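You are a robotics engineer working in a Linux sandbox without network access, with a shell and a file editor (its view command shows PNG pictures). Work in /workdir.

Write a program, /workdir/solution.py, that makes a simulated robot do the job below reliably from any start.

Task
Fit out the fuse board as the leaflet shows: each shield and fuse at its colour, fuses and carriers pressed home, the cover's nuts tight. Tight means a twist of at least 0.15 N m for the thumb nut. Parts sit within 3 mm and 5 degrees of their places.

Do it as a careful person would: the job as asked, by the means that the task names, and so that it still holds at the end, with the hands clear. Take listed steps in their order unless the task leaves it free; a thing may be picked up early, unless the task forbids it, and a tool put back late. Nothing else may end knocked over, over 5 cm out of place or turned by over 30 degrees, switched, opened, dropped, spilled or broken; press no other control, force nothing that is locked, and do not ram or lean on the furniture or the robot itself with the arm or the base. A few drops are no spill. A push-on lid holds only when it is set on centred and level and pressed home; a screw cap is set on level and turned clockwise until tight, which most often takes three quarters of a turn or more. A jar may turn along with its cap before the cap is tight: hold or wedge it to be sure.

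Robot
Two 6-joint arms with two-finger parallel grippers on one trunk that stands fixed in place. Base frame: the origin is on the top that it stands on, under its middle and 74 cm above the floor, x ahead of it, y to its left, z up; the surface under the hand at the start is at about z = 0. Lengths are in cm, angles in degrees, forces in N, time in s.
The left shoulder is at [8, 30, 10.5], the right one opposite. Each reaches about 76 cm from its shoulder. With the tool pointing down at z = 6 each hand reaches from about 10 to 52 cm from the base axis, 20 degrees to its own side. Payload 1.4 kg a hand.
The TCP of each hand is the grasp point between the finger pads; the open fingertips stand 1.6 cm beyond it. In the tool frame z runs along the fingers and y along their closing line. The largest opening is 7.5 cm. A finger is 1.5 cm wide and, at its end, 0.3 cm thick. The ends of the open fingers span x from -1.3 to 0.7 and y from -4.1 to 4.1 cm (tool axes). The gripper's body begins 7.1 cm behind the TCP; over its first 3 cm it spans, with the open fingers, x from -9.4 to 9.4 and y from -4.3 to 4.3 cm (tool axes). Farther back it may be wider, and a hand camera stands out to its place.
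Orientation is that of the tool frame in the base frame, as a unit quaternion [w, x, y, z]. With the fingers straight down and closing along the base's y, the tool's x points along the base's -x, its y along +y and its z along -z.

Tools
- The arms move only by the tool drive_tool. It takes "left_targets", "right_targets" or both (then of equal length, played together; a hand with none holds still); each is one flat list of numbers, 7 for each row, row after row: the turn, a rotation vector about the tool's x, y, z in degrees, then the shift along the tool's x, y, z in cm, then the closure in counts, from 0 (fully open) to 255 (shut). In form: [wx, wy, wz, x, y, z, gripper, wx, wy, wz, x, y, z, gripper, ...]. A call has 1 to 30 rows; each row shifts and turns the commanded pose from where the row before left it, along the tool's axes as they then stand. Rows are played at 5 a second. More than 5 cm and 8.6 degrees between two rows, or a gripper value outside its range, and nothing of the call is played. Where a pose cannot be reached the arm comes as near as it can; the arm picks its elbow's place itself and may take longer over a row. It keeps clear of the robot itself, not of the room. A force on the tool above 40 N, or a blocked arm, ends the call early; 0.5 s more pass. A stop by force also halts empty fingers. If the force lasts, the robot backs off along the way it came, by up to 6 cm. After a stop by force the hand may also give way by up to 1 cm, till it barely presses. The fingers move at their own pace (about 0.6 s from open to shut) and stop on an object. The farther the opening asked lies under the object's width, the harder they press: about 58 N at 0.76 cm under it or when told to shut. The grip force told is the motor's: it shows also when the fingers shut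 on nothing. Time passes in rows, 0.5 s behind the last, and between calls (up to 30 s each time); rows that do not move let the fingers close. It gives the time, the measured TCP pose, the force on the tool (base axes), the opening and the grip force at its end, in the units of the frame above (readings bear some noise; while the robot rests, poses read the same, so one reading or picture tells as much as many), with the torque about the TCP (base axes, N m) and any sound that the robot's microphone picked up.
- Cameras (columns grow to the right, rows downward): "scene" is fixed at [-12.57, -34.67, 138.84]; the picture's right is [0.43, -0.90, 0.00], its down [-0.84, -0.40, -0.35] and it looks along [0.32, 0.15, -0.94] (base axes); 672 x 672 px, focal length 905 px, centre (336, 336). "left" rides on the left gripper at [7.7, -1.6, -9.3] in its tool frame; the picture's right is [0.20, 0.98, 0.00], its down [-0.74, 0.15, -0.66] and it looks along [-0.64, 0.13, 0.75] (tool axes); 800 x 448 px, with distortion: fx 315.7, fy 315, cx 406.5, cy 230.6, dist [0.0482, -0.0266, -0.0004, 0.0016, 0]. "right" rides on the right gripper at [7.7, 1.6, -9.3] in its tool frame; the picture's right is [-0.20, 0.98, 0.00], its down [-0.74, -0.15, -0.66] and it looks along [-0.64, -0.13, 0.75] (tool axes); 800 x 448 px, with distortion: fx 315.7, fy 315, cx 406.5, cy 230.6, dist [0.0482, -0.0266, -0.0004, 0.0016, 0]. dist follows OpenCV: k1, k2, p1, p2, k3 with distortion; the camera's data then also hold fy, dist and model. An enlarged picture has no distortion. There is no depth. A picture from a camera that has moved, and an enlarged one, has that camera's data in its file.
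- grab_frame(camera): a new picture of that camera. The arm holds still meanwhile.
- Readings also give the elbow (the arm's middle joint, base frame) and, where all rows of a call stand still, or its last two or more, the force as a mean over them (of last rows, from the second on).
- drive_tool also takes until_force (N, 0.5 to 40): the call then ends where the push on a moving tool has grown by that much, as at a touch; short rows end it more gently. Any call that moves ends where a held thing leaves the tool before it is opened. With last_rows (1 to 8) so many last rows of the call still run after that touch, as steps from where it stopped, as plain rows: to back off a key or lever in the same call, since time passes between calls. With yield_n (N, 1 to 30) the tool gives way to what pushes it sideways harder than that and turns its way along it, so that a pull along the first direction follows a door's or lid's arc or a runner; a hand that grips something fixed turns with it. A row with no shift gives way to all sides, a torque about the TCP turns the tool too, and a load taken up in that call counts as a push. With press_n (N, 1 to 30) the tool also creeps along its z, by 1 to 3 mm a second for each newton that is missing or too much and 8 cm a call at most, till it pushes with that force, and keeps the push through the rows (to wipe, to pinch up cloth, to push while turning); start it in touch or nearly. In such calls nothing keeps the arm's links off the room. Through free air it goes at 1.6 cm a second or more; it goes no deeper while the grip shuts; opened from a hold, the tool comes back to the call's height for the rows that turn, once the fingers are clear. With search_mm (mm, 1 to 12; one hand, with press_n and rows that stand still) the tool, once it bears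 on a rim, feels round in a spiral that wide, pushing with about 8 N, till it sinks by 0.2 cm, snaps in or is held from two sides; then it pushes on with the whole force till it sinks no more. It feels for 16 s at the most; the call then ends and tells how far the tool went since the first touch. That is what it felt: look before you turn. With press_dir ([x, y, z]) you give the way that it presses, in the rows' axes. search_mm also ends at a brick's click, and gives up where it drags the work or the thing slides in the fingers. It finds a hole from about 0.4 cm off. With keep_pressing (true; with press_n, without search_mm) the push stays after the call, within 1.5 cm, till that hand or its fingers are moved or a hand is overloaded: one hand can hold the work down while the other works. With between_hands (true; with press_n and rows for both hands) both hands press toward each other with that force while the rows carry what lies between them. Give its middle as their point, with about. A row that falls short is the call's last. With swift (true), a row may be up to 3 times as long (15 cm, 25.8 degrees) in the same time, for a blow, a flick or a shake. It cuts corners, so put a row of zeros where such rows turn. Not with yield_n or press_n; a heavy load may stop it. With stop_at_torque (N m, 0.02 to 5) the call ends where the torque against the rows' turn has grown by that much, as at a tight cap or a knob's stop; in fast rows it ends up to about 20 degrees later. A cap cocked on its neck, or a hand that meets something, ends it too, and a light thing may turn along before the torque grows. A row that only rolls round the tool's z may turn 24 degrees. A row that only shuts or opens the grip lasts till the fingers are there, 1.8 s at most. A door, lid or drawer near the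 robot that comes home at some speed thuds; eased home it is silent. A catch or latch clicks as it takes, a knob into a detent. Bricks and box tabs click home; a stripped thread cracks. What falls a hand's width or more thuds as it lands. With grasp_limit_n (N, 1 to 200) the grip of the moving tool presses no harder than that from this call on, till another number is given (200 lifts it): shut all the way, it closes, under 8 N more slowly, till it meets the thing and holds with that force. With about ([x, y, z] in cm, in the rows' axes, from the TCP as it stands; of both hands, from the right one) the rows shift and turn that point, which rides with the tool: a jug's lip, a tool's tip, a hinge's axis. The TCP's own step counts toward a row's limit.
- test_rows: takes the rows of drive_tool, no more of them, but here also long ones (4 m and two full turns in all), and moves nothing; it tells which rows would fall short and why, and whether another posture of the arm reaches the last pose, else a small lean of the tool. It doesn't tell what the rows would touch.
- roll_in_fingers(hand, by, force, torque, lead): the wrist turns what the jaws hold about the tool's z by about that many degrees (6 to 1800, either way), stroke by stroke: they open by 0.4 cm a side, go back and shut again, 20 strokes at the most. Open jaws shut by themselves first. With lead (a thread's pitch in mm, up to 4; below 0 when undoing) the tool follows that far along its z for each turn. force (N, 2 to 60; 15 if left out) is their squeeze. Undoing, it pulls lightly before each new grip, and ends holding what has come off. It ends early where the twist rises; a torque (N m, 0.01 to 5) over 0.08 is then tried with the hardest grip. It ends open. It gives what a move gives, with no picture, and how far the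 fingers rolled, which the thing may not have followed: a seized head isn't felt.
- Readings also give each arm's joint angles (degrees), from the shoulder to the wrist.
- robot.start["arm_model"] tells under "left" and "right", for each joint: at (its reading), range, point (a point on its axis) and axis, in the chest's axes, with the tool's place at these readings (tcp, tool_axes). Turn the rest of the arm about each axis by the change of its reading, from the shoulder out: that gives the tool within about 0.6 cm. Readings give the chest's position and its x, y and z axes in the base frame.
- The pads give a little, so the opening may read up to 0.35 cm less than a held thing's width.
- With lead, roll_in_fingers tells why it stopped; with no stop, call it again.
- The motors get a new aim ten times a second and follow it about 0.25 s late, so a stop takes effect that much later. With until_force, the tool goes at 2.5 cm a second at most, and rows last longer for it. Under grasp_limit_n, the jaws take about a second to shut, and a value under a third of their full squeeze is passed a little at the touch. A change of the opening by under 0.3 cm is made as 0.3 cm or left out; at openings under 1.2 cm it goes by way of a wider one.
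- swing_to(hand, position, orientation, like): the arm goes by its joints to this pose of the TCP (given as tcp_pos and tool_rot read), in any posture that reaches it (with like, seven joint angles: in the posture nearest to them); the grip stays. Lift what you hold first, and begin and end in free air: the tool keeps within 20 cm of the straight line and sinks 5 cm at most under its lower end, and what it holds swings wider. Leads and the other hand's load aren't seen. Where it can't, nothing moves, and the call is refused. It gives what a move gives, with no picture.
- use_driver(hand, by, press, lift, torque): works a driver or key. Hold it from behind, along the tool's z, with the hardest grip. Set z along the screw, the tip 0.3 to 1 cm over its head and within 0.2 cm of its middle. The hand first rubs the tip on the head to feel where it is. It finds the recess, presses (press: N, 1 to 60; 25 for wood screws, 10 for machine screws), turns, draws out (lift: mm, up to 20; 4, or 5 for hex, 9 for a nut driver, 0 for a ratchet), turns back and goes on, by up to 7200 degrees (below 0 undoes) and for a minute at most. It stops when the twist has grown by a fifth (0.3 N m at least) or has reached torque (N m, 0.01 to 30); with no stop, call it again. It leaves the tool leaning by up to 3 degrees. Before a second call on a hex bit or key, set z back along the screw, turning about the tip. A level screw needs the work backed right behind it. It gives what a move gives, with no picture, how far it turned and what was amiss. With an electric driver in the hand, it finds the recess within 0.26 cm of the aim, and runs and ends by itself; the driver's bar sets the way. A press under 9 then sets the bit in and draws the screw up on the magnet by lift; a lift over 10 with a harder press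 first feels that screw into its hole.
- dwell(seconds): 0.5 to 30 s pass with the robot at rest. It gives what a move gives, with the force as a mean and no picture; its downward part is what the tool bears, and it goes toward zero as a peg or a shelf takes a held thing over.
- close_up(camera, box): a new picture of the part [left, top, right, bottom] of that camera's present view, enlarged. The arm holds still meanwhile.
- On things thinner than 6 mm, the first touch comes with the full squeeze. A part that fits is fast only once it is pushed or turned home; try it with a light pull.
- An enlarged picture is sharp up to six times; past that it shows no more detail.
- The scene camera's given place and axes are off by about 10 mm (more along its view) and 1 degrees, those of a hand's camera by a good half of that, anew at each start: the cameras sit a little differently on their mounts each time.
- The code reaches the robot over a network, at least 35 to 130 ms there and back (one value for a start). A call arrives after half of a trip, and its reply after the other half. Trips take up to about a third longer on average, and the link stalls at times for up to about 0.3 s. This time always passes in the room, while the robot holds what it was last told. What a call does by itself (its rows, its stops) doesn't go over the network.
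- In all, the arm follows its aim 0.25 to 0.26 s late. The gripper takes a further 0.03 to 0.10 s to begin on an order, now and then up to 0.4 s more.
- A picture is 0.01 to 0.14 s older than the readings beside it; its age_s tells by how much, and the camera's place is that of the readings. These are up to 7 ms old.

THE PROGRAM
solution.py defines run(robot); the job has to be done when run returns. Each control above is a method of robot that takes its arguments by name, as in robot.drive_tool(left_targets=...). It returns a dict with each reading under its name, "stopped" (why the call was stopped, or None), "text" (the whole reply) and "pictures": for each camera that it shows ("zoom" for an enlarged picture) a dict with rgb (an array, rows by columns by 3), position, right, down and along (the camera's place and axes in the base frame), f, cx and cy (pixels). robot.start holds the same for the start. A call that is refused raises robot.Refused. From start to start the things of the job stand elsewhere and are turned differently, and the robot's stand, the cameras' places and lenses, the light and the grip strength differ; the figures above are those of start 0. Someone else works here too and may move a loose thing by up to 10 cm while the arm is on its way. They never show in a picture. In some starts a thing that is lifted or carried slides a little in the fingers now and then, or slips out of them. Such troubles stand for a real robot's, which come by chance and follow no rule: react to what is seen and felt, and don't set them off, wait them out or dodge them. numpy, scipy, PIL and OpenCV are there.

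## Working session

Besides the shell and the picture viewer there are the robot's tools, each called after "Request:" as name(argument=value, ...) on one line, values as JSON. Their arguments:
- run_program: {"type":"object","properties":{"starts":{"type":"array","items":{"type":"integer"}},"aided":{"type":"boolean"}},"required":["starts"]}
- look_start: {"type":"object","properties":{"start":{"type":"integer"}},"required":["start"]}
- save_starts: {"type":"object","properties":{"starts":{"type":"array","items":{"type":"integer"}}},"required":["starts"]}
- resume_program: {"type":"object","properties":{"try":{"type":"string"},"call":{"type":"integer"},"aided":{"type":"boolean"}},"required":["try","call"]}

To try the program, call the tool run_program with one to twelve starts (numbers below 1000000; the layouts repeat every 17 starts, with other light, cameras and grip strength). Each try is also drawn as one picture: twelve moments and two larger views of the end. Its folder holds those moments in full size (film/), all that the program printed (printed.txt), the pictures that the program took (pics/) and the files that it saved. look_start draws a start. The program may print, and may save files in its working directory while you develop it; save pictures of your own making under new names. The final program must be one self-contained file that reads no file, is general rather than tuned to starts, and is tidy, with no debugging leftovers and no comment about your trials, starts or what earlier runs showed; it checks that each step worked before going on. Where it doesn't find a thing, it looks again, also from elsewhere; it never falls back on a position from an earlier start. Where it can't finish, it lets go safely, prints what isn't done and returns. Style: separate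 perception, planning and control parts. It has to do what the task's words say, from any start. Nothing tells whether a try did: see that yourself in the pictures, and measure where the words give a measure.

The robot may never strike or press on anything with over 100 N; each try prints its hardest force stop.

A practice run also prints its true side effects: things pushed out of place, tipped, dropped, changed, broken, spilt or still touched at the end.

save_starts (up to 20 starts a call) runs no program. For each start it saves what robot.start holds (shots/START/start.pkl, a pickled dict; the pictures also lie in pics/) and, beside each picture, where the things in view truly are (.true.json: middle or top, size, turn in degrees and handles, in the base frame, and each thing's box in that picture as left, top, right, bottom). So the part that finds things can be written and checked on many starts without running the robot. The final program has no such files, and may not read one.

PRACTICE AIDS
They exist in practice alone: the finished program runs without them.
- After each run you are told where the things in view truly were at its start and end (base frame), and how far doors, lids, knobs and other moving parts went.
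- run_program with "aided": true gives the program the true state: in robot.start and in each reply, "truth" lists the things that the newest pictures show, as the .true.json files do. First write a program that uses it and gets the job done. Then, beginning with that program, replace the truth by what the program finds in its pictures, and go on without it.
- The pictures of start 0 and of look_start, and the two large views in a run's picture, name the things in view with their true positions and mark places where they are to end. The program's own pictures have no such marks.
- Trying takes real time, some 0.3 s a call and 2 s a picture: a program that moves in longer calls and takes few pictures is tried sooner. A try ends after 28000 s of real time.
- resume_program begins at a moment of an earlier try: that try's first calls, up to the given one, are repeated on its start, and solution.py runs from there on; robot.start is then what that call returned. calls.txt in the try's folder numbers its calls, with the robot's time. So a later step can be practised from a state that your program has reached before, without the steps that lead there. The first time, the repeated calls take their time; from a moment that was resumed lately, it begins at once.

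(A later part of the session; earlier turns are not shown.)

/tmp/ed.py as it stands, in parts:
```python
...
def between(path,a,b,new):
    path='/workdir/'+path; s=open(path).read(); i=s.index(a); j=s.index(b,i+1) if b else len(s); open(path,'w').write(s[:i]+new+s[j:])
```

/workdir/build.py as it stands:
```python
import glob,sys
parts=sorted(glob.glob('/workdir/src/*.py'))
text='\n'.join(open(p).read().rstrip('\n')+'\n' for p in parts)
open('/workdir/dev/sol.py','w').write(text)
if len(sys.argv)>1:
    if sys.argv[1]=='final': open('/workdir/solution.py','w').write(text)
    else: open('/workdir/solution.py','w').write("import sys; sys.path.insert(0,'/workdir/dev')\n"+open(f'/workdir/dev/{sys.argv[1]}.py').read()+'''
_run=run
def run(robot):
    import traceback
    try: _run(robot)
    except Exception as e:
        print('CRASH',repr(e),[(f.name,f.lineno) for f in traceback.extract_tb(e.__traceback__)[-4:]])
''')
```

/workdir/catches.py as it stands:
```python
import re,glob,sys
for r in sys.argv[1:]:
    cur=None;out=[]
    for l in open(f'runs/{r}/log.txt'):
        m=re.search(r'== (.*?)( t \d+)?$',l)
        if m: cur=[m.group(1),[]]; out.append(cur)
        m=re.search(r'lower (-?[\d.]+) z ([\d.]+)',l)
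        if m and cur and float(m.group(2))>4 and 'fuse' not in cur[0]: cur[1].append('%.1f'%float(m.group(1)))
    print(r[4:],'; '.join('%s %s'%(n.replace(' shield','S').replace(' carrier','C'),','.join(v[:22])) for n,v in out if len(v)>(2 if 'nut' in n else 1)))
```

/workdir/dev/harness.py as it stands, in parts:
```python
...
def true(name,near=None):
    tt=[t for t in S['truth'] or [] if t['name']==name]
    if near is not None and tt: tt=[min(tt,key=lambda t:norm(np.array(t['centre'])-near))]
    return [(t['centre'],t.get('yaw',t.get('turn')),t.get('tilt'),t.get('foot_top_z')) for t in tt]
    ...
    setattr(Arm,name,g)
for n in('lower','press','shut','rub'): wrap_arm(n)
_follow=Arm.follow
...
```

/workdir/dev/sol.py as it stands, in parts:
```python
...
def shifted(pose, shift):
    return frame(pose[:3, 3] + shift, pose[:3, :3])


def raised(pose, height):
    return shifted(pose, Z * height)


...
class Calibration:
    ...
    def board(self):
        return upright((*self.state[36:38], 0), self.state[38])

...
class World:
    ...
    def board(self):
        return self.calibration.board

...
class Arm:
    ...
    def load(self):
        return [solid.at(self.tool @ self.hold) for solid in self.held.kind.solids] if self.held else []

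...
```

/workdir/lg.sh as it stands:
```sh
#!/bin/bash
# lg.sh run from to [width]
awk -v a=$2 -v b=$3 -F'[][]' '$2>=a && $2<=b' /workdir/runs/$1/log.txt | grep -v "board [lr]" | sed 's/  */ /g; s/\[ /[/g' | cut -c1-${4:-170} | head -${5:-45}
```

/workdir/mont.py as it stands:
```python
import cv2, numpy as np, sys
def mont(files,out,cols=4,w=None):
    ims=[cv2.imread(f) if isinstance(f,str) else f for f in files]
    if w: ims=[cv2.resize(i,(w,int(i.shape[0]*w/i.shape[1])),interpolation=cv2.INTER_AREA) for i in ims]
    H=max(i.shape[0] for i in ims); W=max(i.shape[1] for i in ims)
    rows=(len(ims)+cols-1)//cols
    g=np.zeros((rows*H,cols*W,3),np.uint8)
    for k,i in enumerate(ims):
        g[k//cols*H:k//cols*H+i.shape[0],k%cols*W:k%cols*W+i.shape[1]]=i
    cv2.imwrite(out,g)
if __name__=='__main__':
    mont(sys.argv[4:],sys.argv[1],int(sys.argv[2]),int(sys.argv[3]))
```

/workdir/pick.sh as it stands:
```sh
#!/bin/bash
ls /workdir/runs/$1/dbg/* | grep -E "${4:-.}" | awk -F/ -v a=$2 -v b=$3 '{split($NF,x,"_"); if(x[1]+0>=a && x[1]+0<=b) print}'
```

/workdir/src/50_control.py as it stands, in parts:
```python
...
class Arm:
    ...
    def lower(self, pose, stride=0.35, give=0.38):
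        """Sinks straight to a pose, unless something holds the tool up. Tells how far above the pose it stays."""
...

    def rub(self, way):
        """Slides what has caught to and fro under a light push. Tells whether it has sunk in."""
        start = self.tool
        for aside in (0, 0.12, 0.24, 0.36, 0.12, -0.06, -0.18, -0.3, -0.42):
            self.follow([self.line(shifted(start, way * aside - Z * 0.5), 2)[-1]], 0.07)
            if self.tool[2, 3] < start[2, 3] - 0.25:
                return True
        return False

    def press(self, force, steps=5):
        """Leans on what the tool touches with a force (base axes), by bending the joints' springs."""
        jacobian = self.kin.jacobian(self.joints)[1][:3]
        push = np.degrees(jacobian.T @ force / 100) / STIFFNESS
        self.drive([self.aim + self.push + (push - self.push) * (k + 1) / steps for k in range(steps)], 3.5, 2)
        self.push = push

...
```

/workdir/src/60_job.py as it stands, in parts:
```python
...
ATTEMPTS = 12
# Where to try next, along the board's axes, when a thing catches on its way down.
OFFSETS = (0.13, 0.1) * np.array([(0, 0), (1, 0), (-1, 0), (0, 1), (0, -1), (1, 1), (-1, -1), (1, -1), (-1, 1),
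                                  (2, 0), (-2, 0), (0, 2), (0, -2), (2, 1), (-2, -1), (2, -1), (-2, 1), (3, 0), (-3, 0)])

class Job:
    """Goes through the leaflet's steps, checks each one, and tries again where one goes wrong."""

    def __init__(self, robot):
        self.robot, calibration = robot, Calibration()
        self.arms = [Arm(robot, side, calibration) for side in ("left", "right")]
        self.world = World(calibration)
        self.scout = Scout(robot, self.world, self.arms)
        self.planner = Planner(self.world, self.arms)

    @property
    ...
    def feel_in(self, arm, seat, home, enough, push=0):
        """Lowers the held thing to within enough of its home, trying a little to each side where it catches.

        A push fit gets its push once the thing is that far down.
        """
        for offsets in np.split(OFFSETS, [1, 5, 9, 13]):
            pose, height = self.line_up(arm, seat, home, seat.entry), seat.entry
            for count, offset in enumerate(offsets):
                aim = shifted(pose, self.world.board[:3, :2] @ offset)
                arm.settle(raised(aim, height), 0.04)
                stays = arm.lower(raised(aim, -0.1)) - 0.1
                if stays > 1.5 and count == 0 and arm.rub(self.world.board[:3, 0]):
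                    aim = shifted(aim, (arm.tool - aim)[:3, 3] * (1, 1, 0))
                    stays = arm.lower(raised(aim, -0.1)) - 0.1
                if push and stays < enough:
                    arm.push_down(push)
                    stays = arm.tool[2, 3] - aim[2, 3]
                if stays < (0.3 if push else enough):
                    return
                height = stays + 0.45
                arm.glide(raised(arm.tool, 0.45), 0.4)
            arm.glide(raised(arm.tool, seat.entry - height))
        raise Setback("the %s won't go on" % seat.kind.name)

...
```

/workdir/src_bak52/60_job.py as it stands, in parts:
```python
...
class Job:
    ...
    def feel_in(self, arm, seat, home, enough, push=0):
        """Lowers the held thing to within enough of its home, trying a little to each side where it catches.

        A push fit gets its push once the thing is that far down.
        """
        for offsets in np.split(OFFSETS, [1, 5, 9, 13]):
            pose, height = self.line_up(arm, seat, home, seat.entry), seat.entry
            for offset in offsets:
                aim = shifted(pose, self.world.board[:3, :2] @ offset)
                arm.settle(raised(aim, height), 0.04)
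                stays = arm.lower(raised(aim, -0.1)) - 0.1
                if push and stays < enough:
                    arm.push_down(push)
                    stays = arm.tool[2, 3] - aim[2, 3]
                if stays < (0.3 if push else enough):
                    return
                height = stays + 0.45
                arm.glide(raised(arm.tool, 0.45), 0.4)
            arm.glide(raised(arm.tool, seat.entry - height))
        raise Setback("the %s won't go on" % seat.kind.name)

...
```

Request:
resume_program(try="046_start76", call=216, aided=true)

```text
start 76: the program ran to its end; ended at 590 s after 271 calls; force stops 0; side effects: fuse shield is still touched; picture: runs/057_start76/film.png
truly, at the start (base frame, cm): white fuse shield middle [37.3, 28.9, 0.5], turned -93.0 degrees; blue fuse shield middle [34.8, 17.7, 0.5], turned -4.0 degrees; red fuse shield middle [48.9, 38.5, 0.5], turned 80.0 degrees; green fuse shield middle [44.0, 24.8, 0.5], turned -176.0 degrees; fuse cover middle [30.5, -33.4, 2.6], turned -88.0 degrees; white cartridge fuse middle [18.2, 32.3, 0.3], turned -171.0 degrees; blue cartridge fuse middle [16.4, 13.0, 1.1], turned -45.0 degrees; red cartridge fuse middle [24.0, 28.3, 1.2], turned -30.0 degrees; green cartridge fuse middle [32.3, 23.5, 0.8], turned -107.0 degrees; fuse carrier middle [18.9, -11.2, 1.6], turned -116.0 degrees; fuse carrier middle [21.2, -18.1, 1.6], turned 180.0 degrees; fuse carrier middle [22.1, -36.4, 1.6], turned -126.0 degrees; fuse carrier middle [14.5, -45.6, 1.6], turned -7.0 degrees; thumb nut middle [33.6, 51.0, 0.7], turned 85.0 degrees; fuse rest middle [21.8, 19.7, 1.2], turned -117.0 degrees; fuse board leaflet middle [57.4, -3.7, 13.3], turned -82.0 degrees
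truly, at the end (base frame, cm): white fuse shield middle [32.5, 5.1, 4.7], turned 90.0 degrees; blue fuse shield middle [32.5, 1.8, 4.7], turned -90.0 degrees; red fuse shield middle [32.4, -1.8, 4.7], turned -90.0 degrees; green fuse shield middle [32.1, -3.8, 8.4], turned 90.0 degrees; fuse cover middle [30.5, -33.4, 2.6], turned -88.0 degrees; blue cartridge fuse middle [16.4, 13.0, 1.1], turned -45.0 degrees; fuse carrier middle [18.9, -11.2, 1.6], turned -116.0 degrees; fuse carrier middle [21.2, -18.1, 1.6], turned 180.0 degrees; fuse carrier middle [22.1, -36.4, 1.6], turned -126.0 degrees; thumb nut middle [33.6, 51.0, 0.7], turned 85.0 degrees; thumb nut middle [14.0, 35.6, 0.7], turned 23.0 degrees; fuse board leaflet middle [57.4, -3.7, 13.3], turned -82.0 degrees; fuse rest middle [21.8, 19.7, 1.2], turned -117.0 degrees
CRASH SystemError() [('run', 15), ('fill', 5), ('fill', 2432), ('put', 16)]
```

```bash
cd /workdir && grep -h '!!' runs/056_start69/log.txt runs/057_start76/log.txt; grep -A14 -m2 "lower 0.[6-9]\|lower 1" runs/056_start69/log.txt | cut -c1-110 | grep -v "board\|held"
```

```text
[317] !! off 0.12 stays 2.95 False [ 0.02 -0.09  2.96]
[353] !! off -0.12 stays 2.92 False [-0.22 -0.13  2.92]
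[381] !! off 0.2 stays 2.93 False [ 0.13 -0.15  2.98]
[405] !! off -0.2 stays 2.94 False [-0.18 -0.03  2.94]
[435] !! off 0.3 stays 2.96 False [ 0.09 -0.04  2.95]
[461] !! off -0.3 stays 2.98 False [-0.42 -0.14  2.98]
[491] !! off 0.08 stays 2.82 -0.0691733874354096 [ 0.13 -0.09  2.21]
[507] !! off -0.08 free
[260] !! off 0.12 stays 2.92 0.020964493841448467 [ 0.09 -0.02  2.58]
[289] !! off -0.12 stays 3.01 0.0260559813407438 [-0.11  0.01  2.76]
[313] !! off 0.2 stays 2.91 False [-0.07 -0.14  2.88]
[341] !! off -0.2 stays 3.00 False [-0.19 -0.19  2.87]
[375] !! off 0.3 stays 3.85 2.951714046026573 [-0.44 -0.26  3.46]
[417] !! off -0.3 stays 2.99 False [-0.96 -0.36  2.96]
[451] !! off 0.08 free
[486] !! off -0.08 stays 2.89 1.9157903036216557 [-0.89 -0.16  2.12]
[308]    lower 0.95 z 8.99 F [ 1.  -0.3  8.7] w 5.2
[309]       step [ 31.82 -25.39   8.99] [1.2 0.4 7.3]
[310]       step [ 31.81 -25.43   9.  ] [1.3 0.9 4.5]
[311]       step [ 31.81 -25.46   8.98] [0.4 1.  4.7]
[312]       step [ 31.83 -25.49   8.98] [0.7 1.6 4.6]
[313]       step [ 31.82 -25.43   8.99] [ 0.5 -0.6  7.7]
[314]       step [ 31.82 -25.4    9.  ] [-0.7 -1.1  8.2]
[315]       step [ 31.82 -25.37   8.98] [-0.5 -1.2  7.2]
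[316]       step [ 31.81 -25.31   8.98] [-0.3 -0.9  6.2]
[317]       step [ 31.81 -25.27   9.  ] [ 0.9 -1.   7.3]
[317]    rub 0.00 z 9.00 F [ 0.9 -1.   7.3] w 5.2
[317] !! off 0.12 stays 2.95 False [ 0.02 -0.09  2.96]
--
[344]    lower 0.92 z 9.01 F [1.1 0.8 7.9] w 5.2
[345]       step [ 31.79 -25.11   9.02] [-0.1  0.8  6. ]
[346]       step [ 31.81 -25.14   9.02] [0.5 2.  7.7]
[347]       step [ 31.81 -25.19   9.03] [0.8 0.8 7.6]
[348]       step [ 31.8  -25.18   9.04] [1.2 1.4 7.5]
[349]       step [ 31.79 -25.17   9.03] [-0.5 -0.7  5.7]
[350]       step [ 31.79 -25.14   9.02] [-0.4 -0.6  6.9]
[351]       step [ 31.81 -25.11   9.01] [-0.1 -1.   6.6]
[352]       step [ 31.79 -25.07   9.01] [ 0.6 -0.7  6.2]
[353]       step [ 31.78 -25.03   9.01] [-1.8 -0.8  5.9]
[353]    rub 0.00 z 9.01 F [-1.8 -0.8  5.9] w 5.2
[353] !! off -0.12 stays 2.92 False [-0.22 -0.13  2.92]
```

```bash
cd /workdir && python3 - <<'E'
import sys
sys.path.insert(0,'/workdir/dev'); from ed import *
between('src/50_control.py',"    def rub(self, way):","    def press(self, force, steps=5):","")
sub('src/60_job.py',"""                if stays > 1.5 and count == 0 and arm.rub(self.world.board[:3, 0]):
                    aim = shifted(aim, (arm.tool - aim)[:3, 3] * (1, 1, 0))
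                    stays = arm.lower(raised(aim, -0.1)) - 0.1
""","")
sub('src/60_job.py',"for count, offset in enumerate(offsets):","for offset in offsets:")
between('src/60_job.py',"# Where to try next,","\n\nclass Job:","""# Where to try, along the board's axes, when a thing catches on its way down; it is lined up anew for each round.
ROUNDS = [(0.08, 0.1) * np.array(offsets) for offsets in (
    [(0, 0)],
    [(1, 0), (-1, 0), (0, 0), (2, 0), (-2, 0)],
    [(0.5, 1), (-0.5, -1), (1.5, 0), (-1.5, 0), (-0.5, 1), (0.5, -1)],
    [(3, 0), (-3, 0), (0, 2), (0, -2), (0, 0)],
    [(2, 1), (-2, -1), (2, -1), (-2, 1), (4.5, 0), (-4.5, 0)])]
""")
sub('src/60_job.py',"for offsets in np.split(OFFSETS, [1, 5, 9, 13]):","for offsets in ROUNDS:")
sub('dev/harness.py',"'shut','rub')","'shut')")
E
grep -n "def press" -B3 src/50_control.py | head; sed -n 8,22p src/60_job.py; python3 lint.py; python3 build.py e_full
```

```text
169-                break
170-        return height
171-
172:    def press(self, force, steps=5):
MOST_TURNS = 9
LIGHT_PUSH, PUSH, HARD_PUSH = 18, 26, 31
FLEX = 0.07    # how far the arm bends at a light touch
ATTEMPTS = 12
# Where to try, along the board's axes, when a thing catches on its way down; it is lined up anew for each round.
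ROUNDS = [(0.08, 0.1) * np.array(offsets) for offsets in (
    [(0, 0)],
    [(1, 0), (-1, 0), (0, 0), (2, 0), (-2, 0)],
    [(0.5, 1), (-0.5, -1), (1.5, 0), (-1.5, 0), (-0.5, 1), (0.5, -1)],
    [(3, 0), (-3, 0), (0, 2), (0, -2), (0, 0)],
    [(2, 1), (-2, -1), (2, -1), (-2, 1), (4.5, 0), (-4.5, 0)])]


class Job:
    """Goes through the leaflet's steps, checks each one, and tries again where one goes wrong."""
```

Request:
run_program(starts=[87,89,92,95], aided=true)

```text
start 87: the program ran to its end; ended at 2207 s after 1704 calls; force stops 0; side effects: none; picture: runs/058_start87/film.png
truly, at the start (base frame, cm): white fuse shield middle [52.4, 21.8, 0.5], turned 101.0 degrees; blue fuse shield middle [41.4, 23.4, 0.5], turned -24.0 degrees; red fuse shield middle [27.5, 34.1, 0.5], turned 4.0 degrees; green fuse shield middle [32.7, 23.5, 0.5], turned -65.0 degrees; fuse cover middle [36.5, -30.5, 2.6], turned -90.0 degrees; white cartridge fuse middle [34.0, 32.5, 0.3], turned 20.0 degrees; blue cartridge fuse middle [27.2, 18.0, 0.5], turned 36.0 degrees; red cartridge fuse middle [18.0, 26.2, 0.6], turned -151.0 degrees; green cartridge fuse middle [11.9, 21.0, 0.8], turned -175.0 degrees; fuse carrier middle [11.9, -7.1, 1.6], turned -96.0 degrees; fuse carrier middle [24.7, -33.1, 1.6], turned 160.0 degrees; fuse carrier middle [29.9, -36.3, 1.6], turned 7.0 degrees; thumb nut middle [29.2, 44.9, 0.7], turned -65.0 degrees; fuse rest middle [22.9, 22.2, 1.2], turned -86.0 degrees; fuse board leaflet middle [54.1, -8.5, 13.3], turned -84.0 degrees
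truly, at the end (base frame, cm): white fuse shield middle [32.5, 5.1, 4.7], turned 90.0 degrees; blue fuse shield middle [32.5, 1.8, 4.7], turned -90.0 degrees; red fuse shield middle [32.6, -1.7, 4.7], turned -90.0 degrees; green fuse shield middle [32.6, -5.1, 4.7], turned -90.0 degrees; fuse cover middle [32.6, -0.1, 8.3], turned -90.0 degrees; white cartridge fuse middle [32.5, 5.1, 6.5], turned -90.0 degrees; fuse carrier middle [32.5, 5.1, 6.8], turned -90.0 degrees; fuse carrier middle [32.5, 1.7, 6.8], turned -90.0 degrees; fuse carrier middle [32.5, -1.7, 6.8], turned 90.0 degrees; fuse carrier middle [32.5, -5.1, 6.8], turned -90.0 degrees; thumb nut middle [32.5, 8.3, 9.8], turned 148.0 degrees; thumb nut middle [32.5, -8.3, 9.8], turned -150.0 degrees; fuse rest middle [22.8, 22.2, 1.2], turned -87.0 degrees
1 setbacks; [1704] !! The fuse board is fitted out.

start 89: the program ran to its end; ended at 1940 s after 1476 calls; force stops 0; side effects: none; picture: runs/058_start89/film.png
truly, at the start (base frame, cm): white fuse shield middle [37.0, 20.0, 0.5], turned -86.0 degrees; blue fuse shield middle [46.9, 3.4, 0.5], turned 11.0 degrees; red fuse shield middle [28.9, 30.9, 0.5], turned 111.0 degrees; green fuse shield middle [45.8, 18.0, 0.5], turned 103.0 degrees; fuse cover middle [47.8, -39.5, 2.6], turned -6.0 degrees; white cartridge fuse middle [39.0, 8.6, 0.3], turned -123.0 degrees; blue cartridge fuse middle [20.9, 2.3, 0.5], turned 51.0 degrees; red cartridge fuse middle [46.0, 24.5, 0.6], turned 113.0 degrees; green cartridge fuse middle [31.8, 13.0, 0.8], turned 140.0 degrees; fuse carrier middle [38.8, -31.3, 1.6], turned -80.0 degrees; fuse carrier middle [16.1, -31.2, 1.6], turned -117.0 degrees; fuse carrier middle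 [28.1, -36.3, 1.6], turned 92.0 degrees; fuse carrier middle [36.2, -51.1, 1.6], turned -69.0 degrees; thumb nut middle [36.0, 37.7, 0.7], turned -173.0 degrees; thumb nut middle [14.9, 28.1, 0.7], turned 17.0 degrees; fuse rest middle [26.0, 15.0, 1.2], turned -90.0 degrees
truly, at the end (base frame, cm): white fuse shield middle [32.6, -4.9, 4.7], turned -90.0 degrees; blue fuse shield middle [32.5, -8.2, 4.7], turned -90.0 degrees; red fuse shield middle [32.6, -11.6, 4.7], turned 90.0 degrees; green fuse shield middle [32.6, -15.1, 4.7], turned 89.0 degrees; fuse cover middle [32.6, -10.1, 8.3], turned 90.0 degrees; white cartridge fuse middle [32.5, -4.9, 6.5], turned -90.0 degrees; red cartridge fuse middle [32.5, -11.7, 6.8], turned 90.0 degrees; fuse carrier middle [32.5, -4.9, 6.8], turned -90.0 degrees; fuse carrier middle [32.5, -15.1, 6.8], turned -90.0 degrees; fuse carrier middle [32.5, -11.7, 6.8], turned 90.0 degrees; fuse carrier middle [32.5, -8.3, 6.8], turned 90.0 degrees; thumb nut middle [32.5, -1.7, 9.8], turned 58.0 degrees; thumb nut middle [32.5, -18.3, 9.8], turned -157.0 degrees; fuse rest middle [25.7, 15.3, 1.2], turned -91.0 degrees
0 setbacks; [1476] !! The fuse board is fitted out.

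start 92: the program ran to its end; ended at 1372 s after 1130 calls; force stops 0; side effects: none; picture: runs/058_start92/film.png
truly, at the start (base frame, cm): white fuse shield middle [29.6, -10.3, 0.5], turned -88.0 degrees; blue fuse shield middle [35.6, -12.9, 0.5], turned -174.0 degrees; red fuse shield middle [50.3, 4.7, 0.5], turned -128.0 degrees; green fuse shield middle [39.2, -5.3, 0.5], turned -109.0 degrees; fuse cover middle [35.5, -61.5, 2.6], turned -102.0 degrees; white cartridge fuse middle [6.7, -8.3, 0.3], turned 19.0 degrees; blue cartridge fuse middle [17.7, -12.8, 0.5], turned 22.0 degrees; red cartridge fuse middle [20.0, 7.4, 0.6], turned 9.0 degrees; green cartridge fuse middle [17.3, -8.3, 0.8], turned 16.0 degrees; fuse carrier middle [4.2, -53.3, 1.6], turned 67.0 degrees; thumb nut middle [24.5, -2.8, 0.7], turned 148.0 degrees; thumb nut middle [27.6, 2.8, 0.7], turned -81.0 degrees; fuse board leaflet middle [58.7, -28.0, 13.3], turned -106.0 degrees; fuse rest middle [13.7, -11.8, 1.2], turned -74.0 degrees
truly, at the end (base frame, cm): white fuse shield middle [32.6, -25.0, 4.7], turned 90.0 degrees; blue fuse shield middle [32.4, -28.3, 4.7], turned 90.0 degrees; red fuse shield middle [32.5, -31.7, 4.7], turned -90.0 degrees; green fuse shield middle [32.5, -35.2, 4.7], turned 90.0 degrees; fuse cover middle [35.5, -61.5, 2.6], turned -102.0 degrees; green cartridge fuse middle [32.4, -35.1, 7.0], turned -90.0 degrees; fuse carrier middle [12.4, -46.0, 1.6], turned 5.0 degrees; fuse carrier middle [32.5, -31.7, 6.8], turned 90.0 degrees; fuse carrier middle [32.5, -24.9, 6.8], turned -91.0 degrees; fuse carrier middle [32.5, -28.3, 6.8], turned -90.0 degrees; thumb nut middle [24.5, -2.8, 0.7], turned 148.0 degrees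; thumb nut middle [27.6, 2.8, 0.7], turned -81.0 degrees
6 setbacks; [1130] !! Not done: green carrier, cover, left nut, right nut

start 95: the program ran to its end; ended at 1992 s after 1546 calls; force stops 0; side effects: none; picture: runs/058_start95/film.png
truly, at the start (base frame, cm): white fuse shield middle [30.7, 3.3, 0.5], turned -81.0 degrees; blue fuse shield middle [43.4, -22.1, 0.5], turned -31.0 degrees; red fuse shield middle [41.9, 5.6, 0.5], turned -60.0 degrees; green fuse shield middle [46.3, -2.6, 0.5], turned 69.0 degrees; fuse cover middle [41.1, -59.8, 2.6], turned -63.0 degrees; white cartridge fuse middle [39.2, -9.7, 0.3], turned 71.0 degrees; blue cartridge fuse middle [36.3, -13.2, 0.5], turned -71.0 degrees; red cartridge fuse middle [23.6, -3.8, 1.9], turned -106.0 degrees; green cartridge fuse middle [32.2, -2.8, 0.8], turned -64.0 degrees; fuse carrier middle [12.4, -47.1, 1.6], turned 81.0 degrees; fuse carrier middle [9.7, -57.3, 1.6], turned 103.0 degrees; fuse carrier middle [25.9, -64.9, 1.6], turned -33.0 degrees; fuse carrier middle [26.6, -78.1, 1.6], turned -124.0 degrees; thumb nut middle [30.8, 8.2, 0.7], turned -121.0 degrees; fuse board leaflet middle [62.9, -40.1, 13.3], turned -83.0 degrees; fuse rest middle [22.2, -9.0, 1.2], turned -106.0 degrees
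truly, at the end (base frame, cm): blue fuse shield middle [32.5, -28.3, 4.7], turned -90.0 degrees; red fuse shield middle [32.6, -31.7, 4.7], turned -90.0 degrees; green fuse shield middle [32.4, -35.1, 4.7], turned -90.0 degrees; fuse cover middle [32.4, -29.9, 8.3], turned -90.0 degrees; fuse carrier middle [32.5, -35.1, 6.8], turned 90.0 degrees; fuse carrier middle [32.5, -24.9, 6.8], turned 90.0 degrees; fuse carrier middle [32.5, -28.3, 6.8], turned -90.0 degrees; fuse carrier middle [32.5, -31.7, 6.8], turned -91.0 degrees; thumb nut middle [32.5, -38.3, 9.8], turned -141.0 degrees; thumb nut middle [32.5, -21.7, 9.8], turned -17.0 degrees; large burner cap middle [21.5, 83.0, 0.6], turned -90.0 degrees; small flame ring middle [30.5, 82.5, 0.6], turned -90.0 degrees; large burner base middle [39.5, 82.5, 1.2], turned -90.0 degrees
4 setbacks; [1546] !! The fuse board is fitted out.
```

```bash
cd /workdir; grep -h '!!' runs/058_start{87,92,95}/log.txt | cut -c1-150; python3 catches.py 058_start{87,89,92,95}; ./lg.sh 058_start92 1050 1130 170 50
```

```text
[70] !! Trying again: the white fuse has gone
[1704] !! The fuse board is fitted out.
[964] !! Trying again: the carrier isn't where it was
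[1003] !! Trying again: the carrier isn't where it was
[1042] !! Trying again: the carrier isn't where it was
[1081] !! Trying again: the carrier isn't where it was
[1120] !! Trying again: the carrier isn't where it was
[1129] !! Trying again: the carrier isn't where it was
[1129] !! Stopped: the green carrier couldn't be fitted
[1130] !! Not done: green carrier, cover, left nut, right nut
[844] !! Trying again: the carrier isn't where it was
[864] !! Trying again: the carrier isn't where it was
[884] !! Trying again: the carrier isn't where it was
[904] !! Trying again: the carrier isn't where it was
[1546] !! The fuse board is fitted out.
start87 greenS 3.0,0.1
start89 cover 1.5,0.1
start92 greenS 3.0,0.1; whiteC 1.3,0.8
start95 greenS 3.0,0.1; greenC 2.2,2.2,2.2,2.2,2.2,2.2,2.8,2.1,2.2,0.7
[1058] observe 5.0s 
[1070] observe 3.0s 
[1074] observe 2.4s carrier [35.3, 49.1, 1.6] 0.89
[1075] observe 2.4s 
[1076] observe 2.3s 
[1077] observe 0.8s 
[1077] choose carrier [35.29 49.13 1.59] left cost 0.0 open 6.2 skew 0 lean 0 relay
[1080] observe 1.1s 
[1081] thing l 0.39 [37.52 48.69 1.12] slope 1.4 yaw 0.2 carrier -> [35.29 49.13 1.59] 0 -0 0.89
[1081] !! Trying again: the carrier isn't where it was
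[1083] observe 1.6s 
[1084] observe 2.0s 
[1085] observe 0.9s 
[1086] observe 0.9s 
[1097] observe 4.0s 
[1109] observe 2.8s 
[1113] observe 2.3s carrier [35.5, 49.1, 1.6] 0.89
[1114] observe 2.3s 
[1115] observe 2.1s 
[1116] observe 0.7s 
[1116] choose carrier [35.5 49.13 1.59] left cost 0.0 open 6.2 skew 0 lean 0 relay
[1119] observe 1.0s 
[1120] thing l 0.38 [37.6 48.75 1.18] slope 1.7 yaw 0.5 carrier -> [35.5 49.13 1.59] 0 -0 0.89
[1120] !! Trying again: the carrier isn't where it was
[1122] observe 1.4s 
[1123] observe 1.8s carrier [67.3, 42.4, 1.6] 0.93
[1124] observe 0.9s 
[1125] observe 0.8s 
[1125] choose carrier [67.3 42.4 1.59] left cost 3.0 open 4.3 skew 0 lean 40 relay
[1128] observe 0.0s 
[1129] thing l 0.11 [67.45 42.15 1.93] slope 1.6 yaw 85.4 carrier -> [67.3 42.4 1.59] 0 83 0.93
[1129] !! Trying again: the carrier isn't where it was
[1129] !! Stopped: the green carrier couldn't be fitted
[1130] !! Not done: green carrier, cover, left nut, right nut
[1130] real 1129
```

```bash
cd /workdir && ./lg.sh 058_start92 925 1003 170 30; ./lg.sh 058_start95 815 930 170 50 | grep -v "observe [0-9.]*s $"; python3 mont.py v/a.png 3 600 $(./pick.sh 058_start92 1070 1081) $(./pick.sh 058_start92 1123 1123) $(./pick.sh 058_start95 843 844)
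```

```text
[933] observe 3.2s 
[937] observe 2.0s 
[938] observe 0.4s 
[939] observe 2.3s 
[940] observe 1.3s 
[942] observe 0.1s 
[943] observe 0.0s 
[944] observe 0.1s 
[945] observe 0.0s 
[947] observe 2.4s 
[948] observe 0.9s 
[949] observe 0.0s 
[950] observe 0.0s 
[952] observe 1.6s 
[953] observe 0.0s 
[954] observe 2.1s 
[955] observe 1.3s 
[957] observe 2.4s carrier [22.5, 49.7, 1.6] 0.80
[958] observe 0.6s 
[959] observe 1.3s 
[960] observe 2.4s 
[960] choose carrier [22.6 49.65 1.59] left cost 0.0 open 6.2 skew 0 lean 0 relay
[963] observe 1.0s carrier [22.6, 49.6, 1.6] 0.20
[964] thing l 0.02 [22.62 49.65 1.6 ] slope 0.0 yaw -0.2 carrier -> [22.6 49.65 1.59] 0 -1 0.20
[964] !! Trying again: the carrier isn't where it was
[966] observe 1.3s 
[967] observe 1.2s 
[968] observe 1.5s 
[969] observe 1.7s 
[980] observe 4.6s 
[820] lower 0.76 z 7.99 F [-0.4 0.8 5. ] w 4.59
[821] press z 7.03 F [1.18 1.32 24.84] w 4.59
[822] press z 7.39 F [-0.53 1.46 2.55] w 4.59
[830] press z 9.65 F [-0.17 1.4 23.1 ] w 0.0
[831] press z 9.58 F [-1.18 1.14 24.13] w 0.0
[832] press z 9.98 F [-1.83 0.17 2.28] w 0.0
[837] seated r 0.90 [33.28 -31.5 6.82] slope 1.0 yaw 89.3 
[837] >> seated carrier [0. 0.01 0.01 -0.4 0.7 -0.91] [([32.5, -31.7, 6.8], -91.0, 0, [5.2, 8.4])]
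[837] checkpoint redcarrier
[837] == green carrier t 0
[837] choose carrier [1.57 69.07 1.59] left cost 0.0 open 6.2 skew 0 lean 0 relay
[843] observe 1.2s carrier [1.6, 69.1, 1.6] 0.20
[844] thing l 0.25 [0.81 70.49 1.59] slope 0.3 yaw -0.1 carrier -> [1.57 69.07 1.59] 0 5 0.20
[844] !! Trying again: the carrier isn't where it was
[860] observe 11.2s carrier [1.2, 69.1, 1.6] 0.76
[860] choose carrier [1.24 69.1 1.59] left cost 0.0 open 6.2 skew 0 lean 0 relay
[863] observe 1.1s carrier [1.2, 69.1, 1.6] 0.20
[864] thing l 0.41 [0.61 68.95 1.61] slope 1.6 yaw -0.0 carrier -> [1.24 69.1 1.59] 0 2 0.20
[864] !! Trying again: the carrier isn't where it was
[880] observe 10.5s carrier [1.2, 69.1, 1.6] 0.75
[880] choose carrier [1.22 69.06 1.59] left cost 0.0 open 6.2 skew 0 lean 0 relay
[884] thing l 0.22 [1.17 68.89 1.57] slope 1.6 yaw 0.4 carrier -> [1.22 69.06 1.59] 0 2 0.75
[884] !! Trying again: the carrier isn't where it was
[900] observe 10.3s carrier [1.2, 69.1, 1.6] 0.76
[900] choose carrier [1.23 69.08 1.59] left cost 0.0 open 6.2 skew 0 lean 0 relay
[903] observe 1.0s carrier [1.2, 69.1, 1.6] 0.20
[904] thing l 0.00 [1.23 69.08 1.59] slope 0.0 yaw 2.2 carrier -> [1.23 69.08 1.59] 0 2 0.20
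[904] !! Trying again: the carrier isn't where it was
[920] observe 10.2s carrier [13.1, -47.0, 1.6] 0.86
[921] choose carrier [13.05 -46.96 1.59] right cost 0.3 open 6.2 skew 0 lean 0 direct
[925] thing r 0.92 [13.37 -47.14 2.01] slope 1.2 yaw 80.8 carrier -> [13.36 -47.1 1.95] 0 81 0.92
[926] choose carrier [13.36 -47.1 1.95] right cost 0.3 open 6.2 skew 0 lean 0 direct
```

View /workdir/v/a.png

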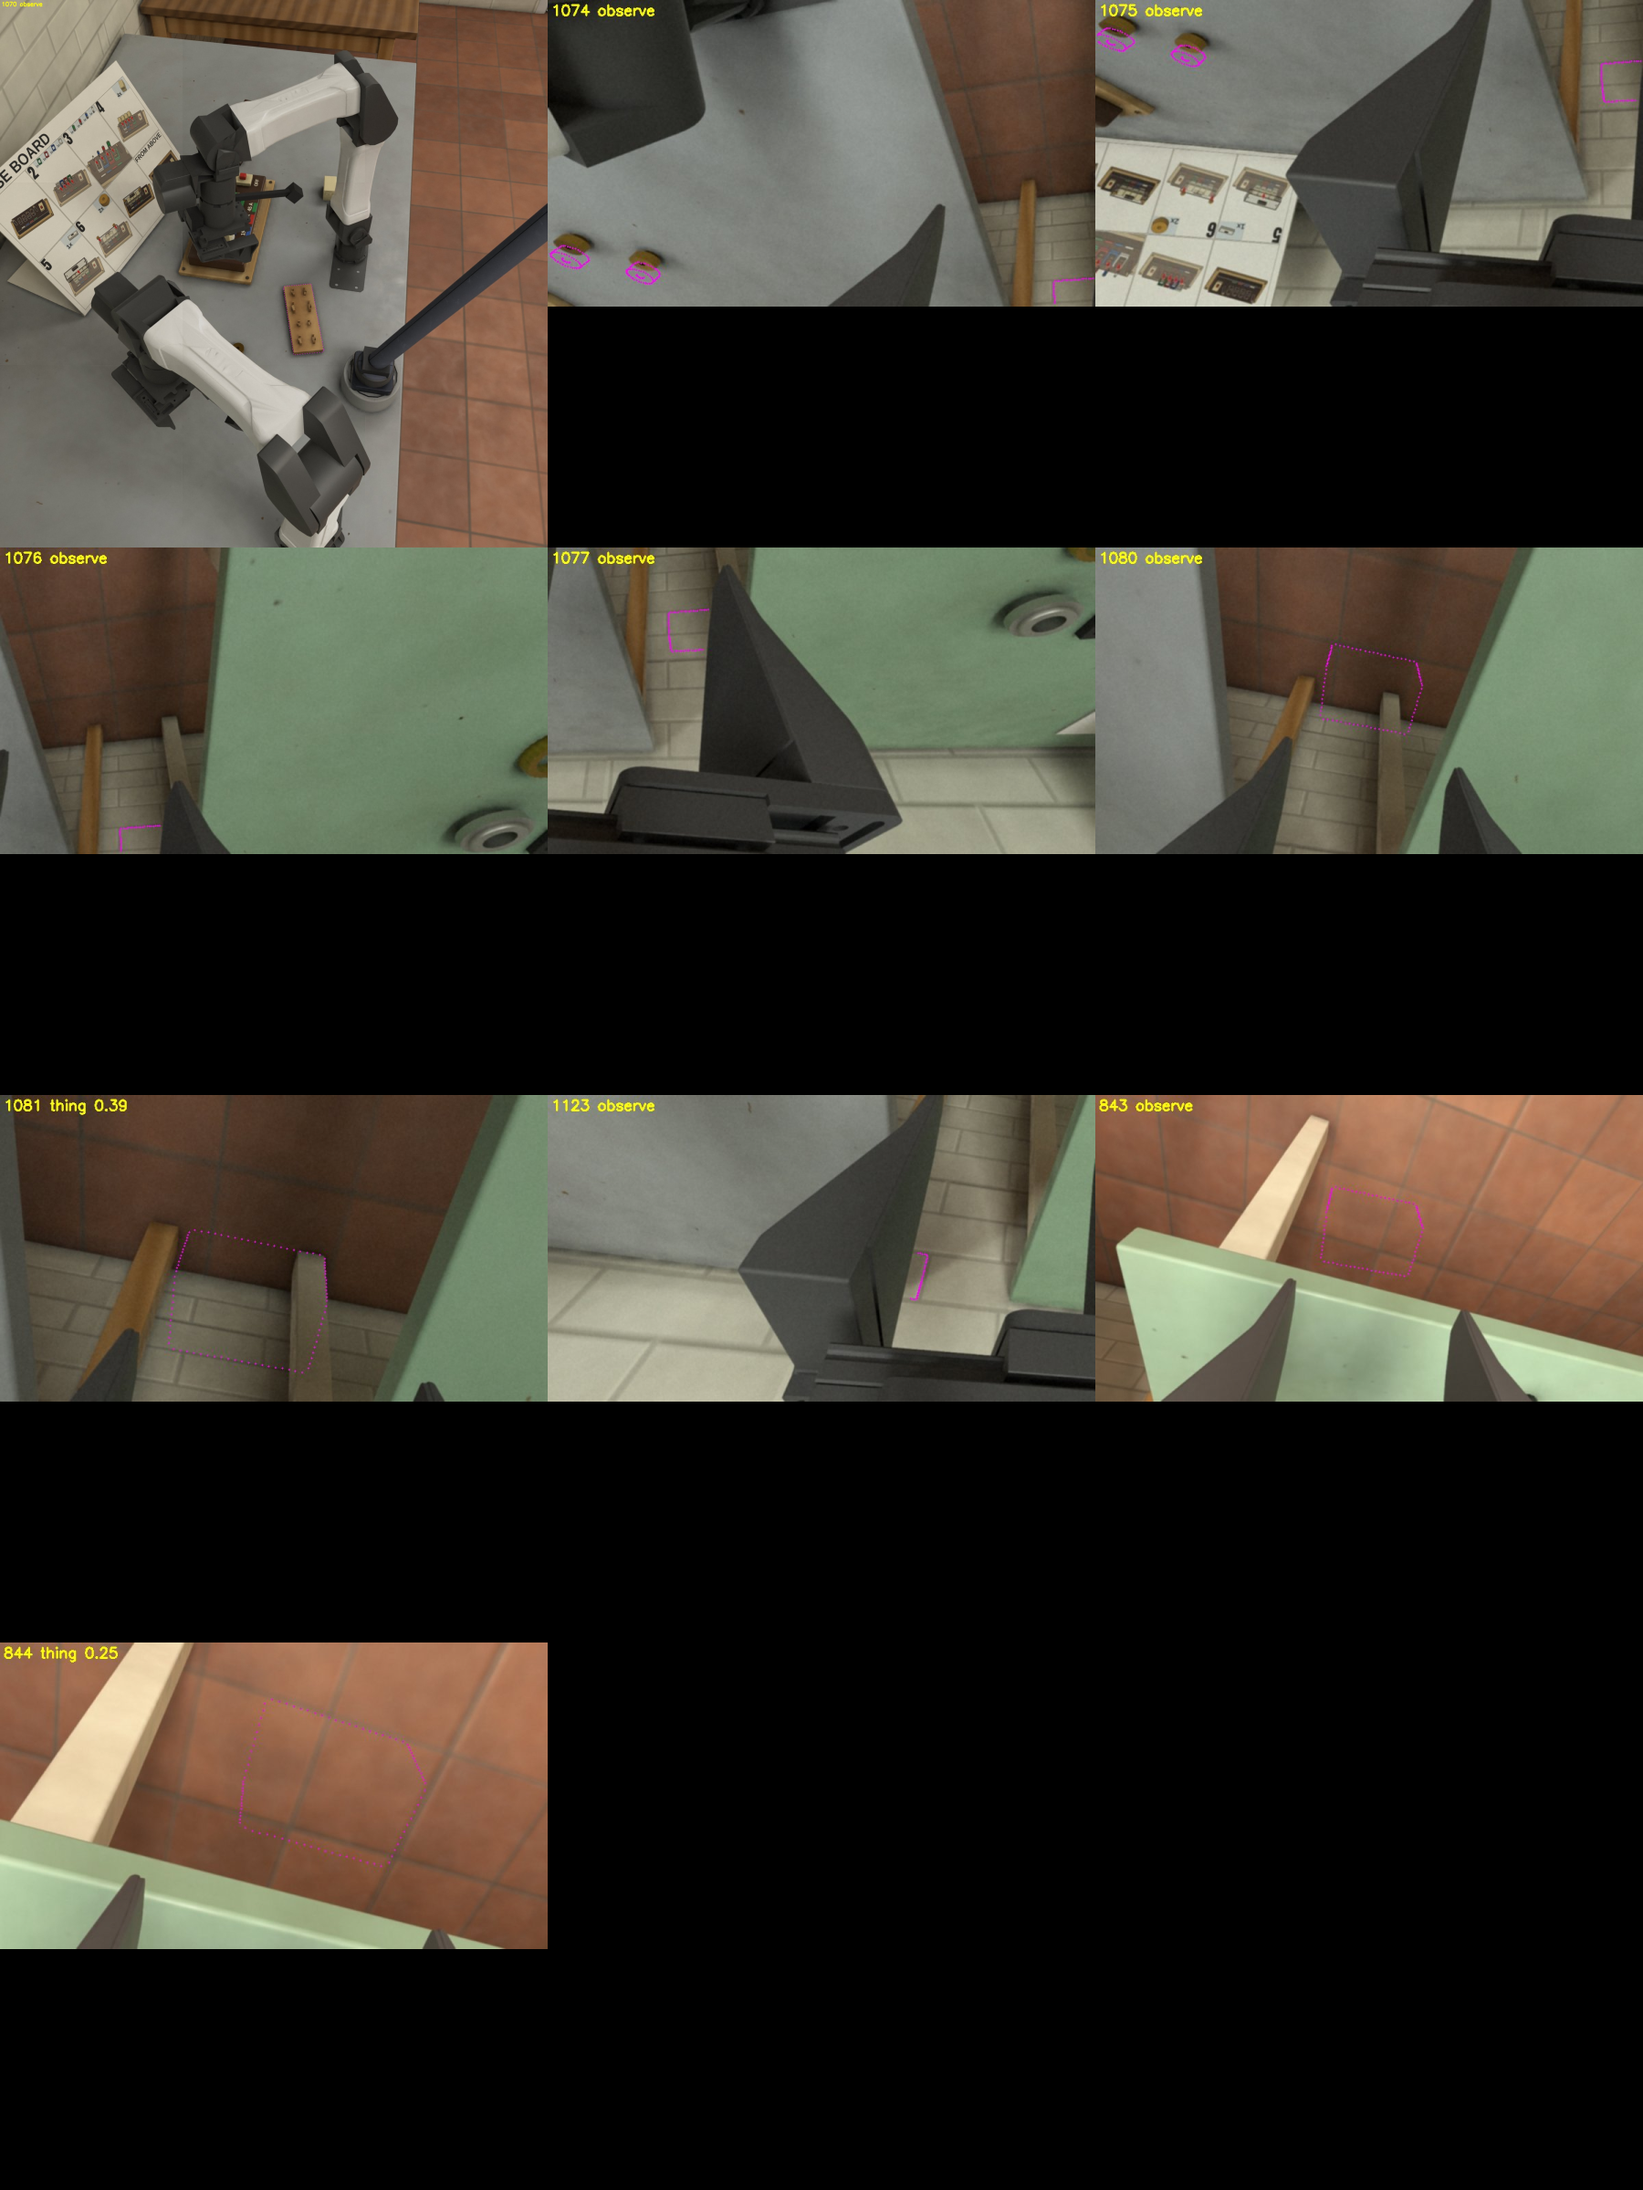

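```bash
cd /workdir && python3 - <<'E'
import glob,json,collections
import numpy as np
BY=[-10,-20,0,-30,-10,-30,-10,-30,0,10,-30,30,0,-30,20,30,-30]
R=collections.defaultdict(list); other=collections.defaultdict(set)
for f in glob.glob('shots/*/pics/*.true.json'):
    s=int(f.split('/')[1]); d=json.load(open(f)); d=d if isinstance(d,list) else d.get('things',d)
    for t in d:
        c=t.get('centre') or t.get('middle')
        if c is None: continue
        k=t['name'].split()[-1]
        if any(w in t['name'] for w in('fuse','thumb')): R[k].append((c[0],c[1]-BY[s%17]))
        else: other[s%17].add((t['name'],round(c[0]),round(c[1]-BY[s%17])))
for k,v in R.items(): v=np.array(v); print(k,len(v),v.min(0),v.max(0))
for k,v in other.items(): print(k,min(abs(x[2]) for x in v),list(v)[:2])
E
grep -n "TABLE" src/*.py
```

```text
shield 204 [27.5  5.5] [58.  44.4]
cover 51 [ 30.5 -38.4] [ 55.1 -25.1]
fuse 204 [6.7 5.1] [46.  38.4]
carrier 201 [  4.2 -53.4] [41.4 -1.3]
nut 93 [ 9.8 25.3] [42.1 52.3]
leaflet 33 [ 52.9 -11.4] [63.7  8.1]
rest 30 [21.  19.7] [26.1 29.1]
src/34_detect.py:4:TABLE = ((0.0, 68.0), (-88.0, 88.0))
src/34_detect.py:32:        limits = np.array(TABLE)
```

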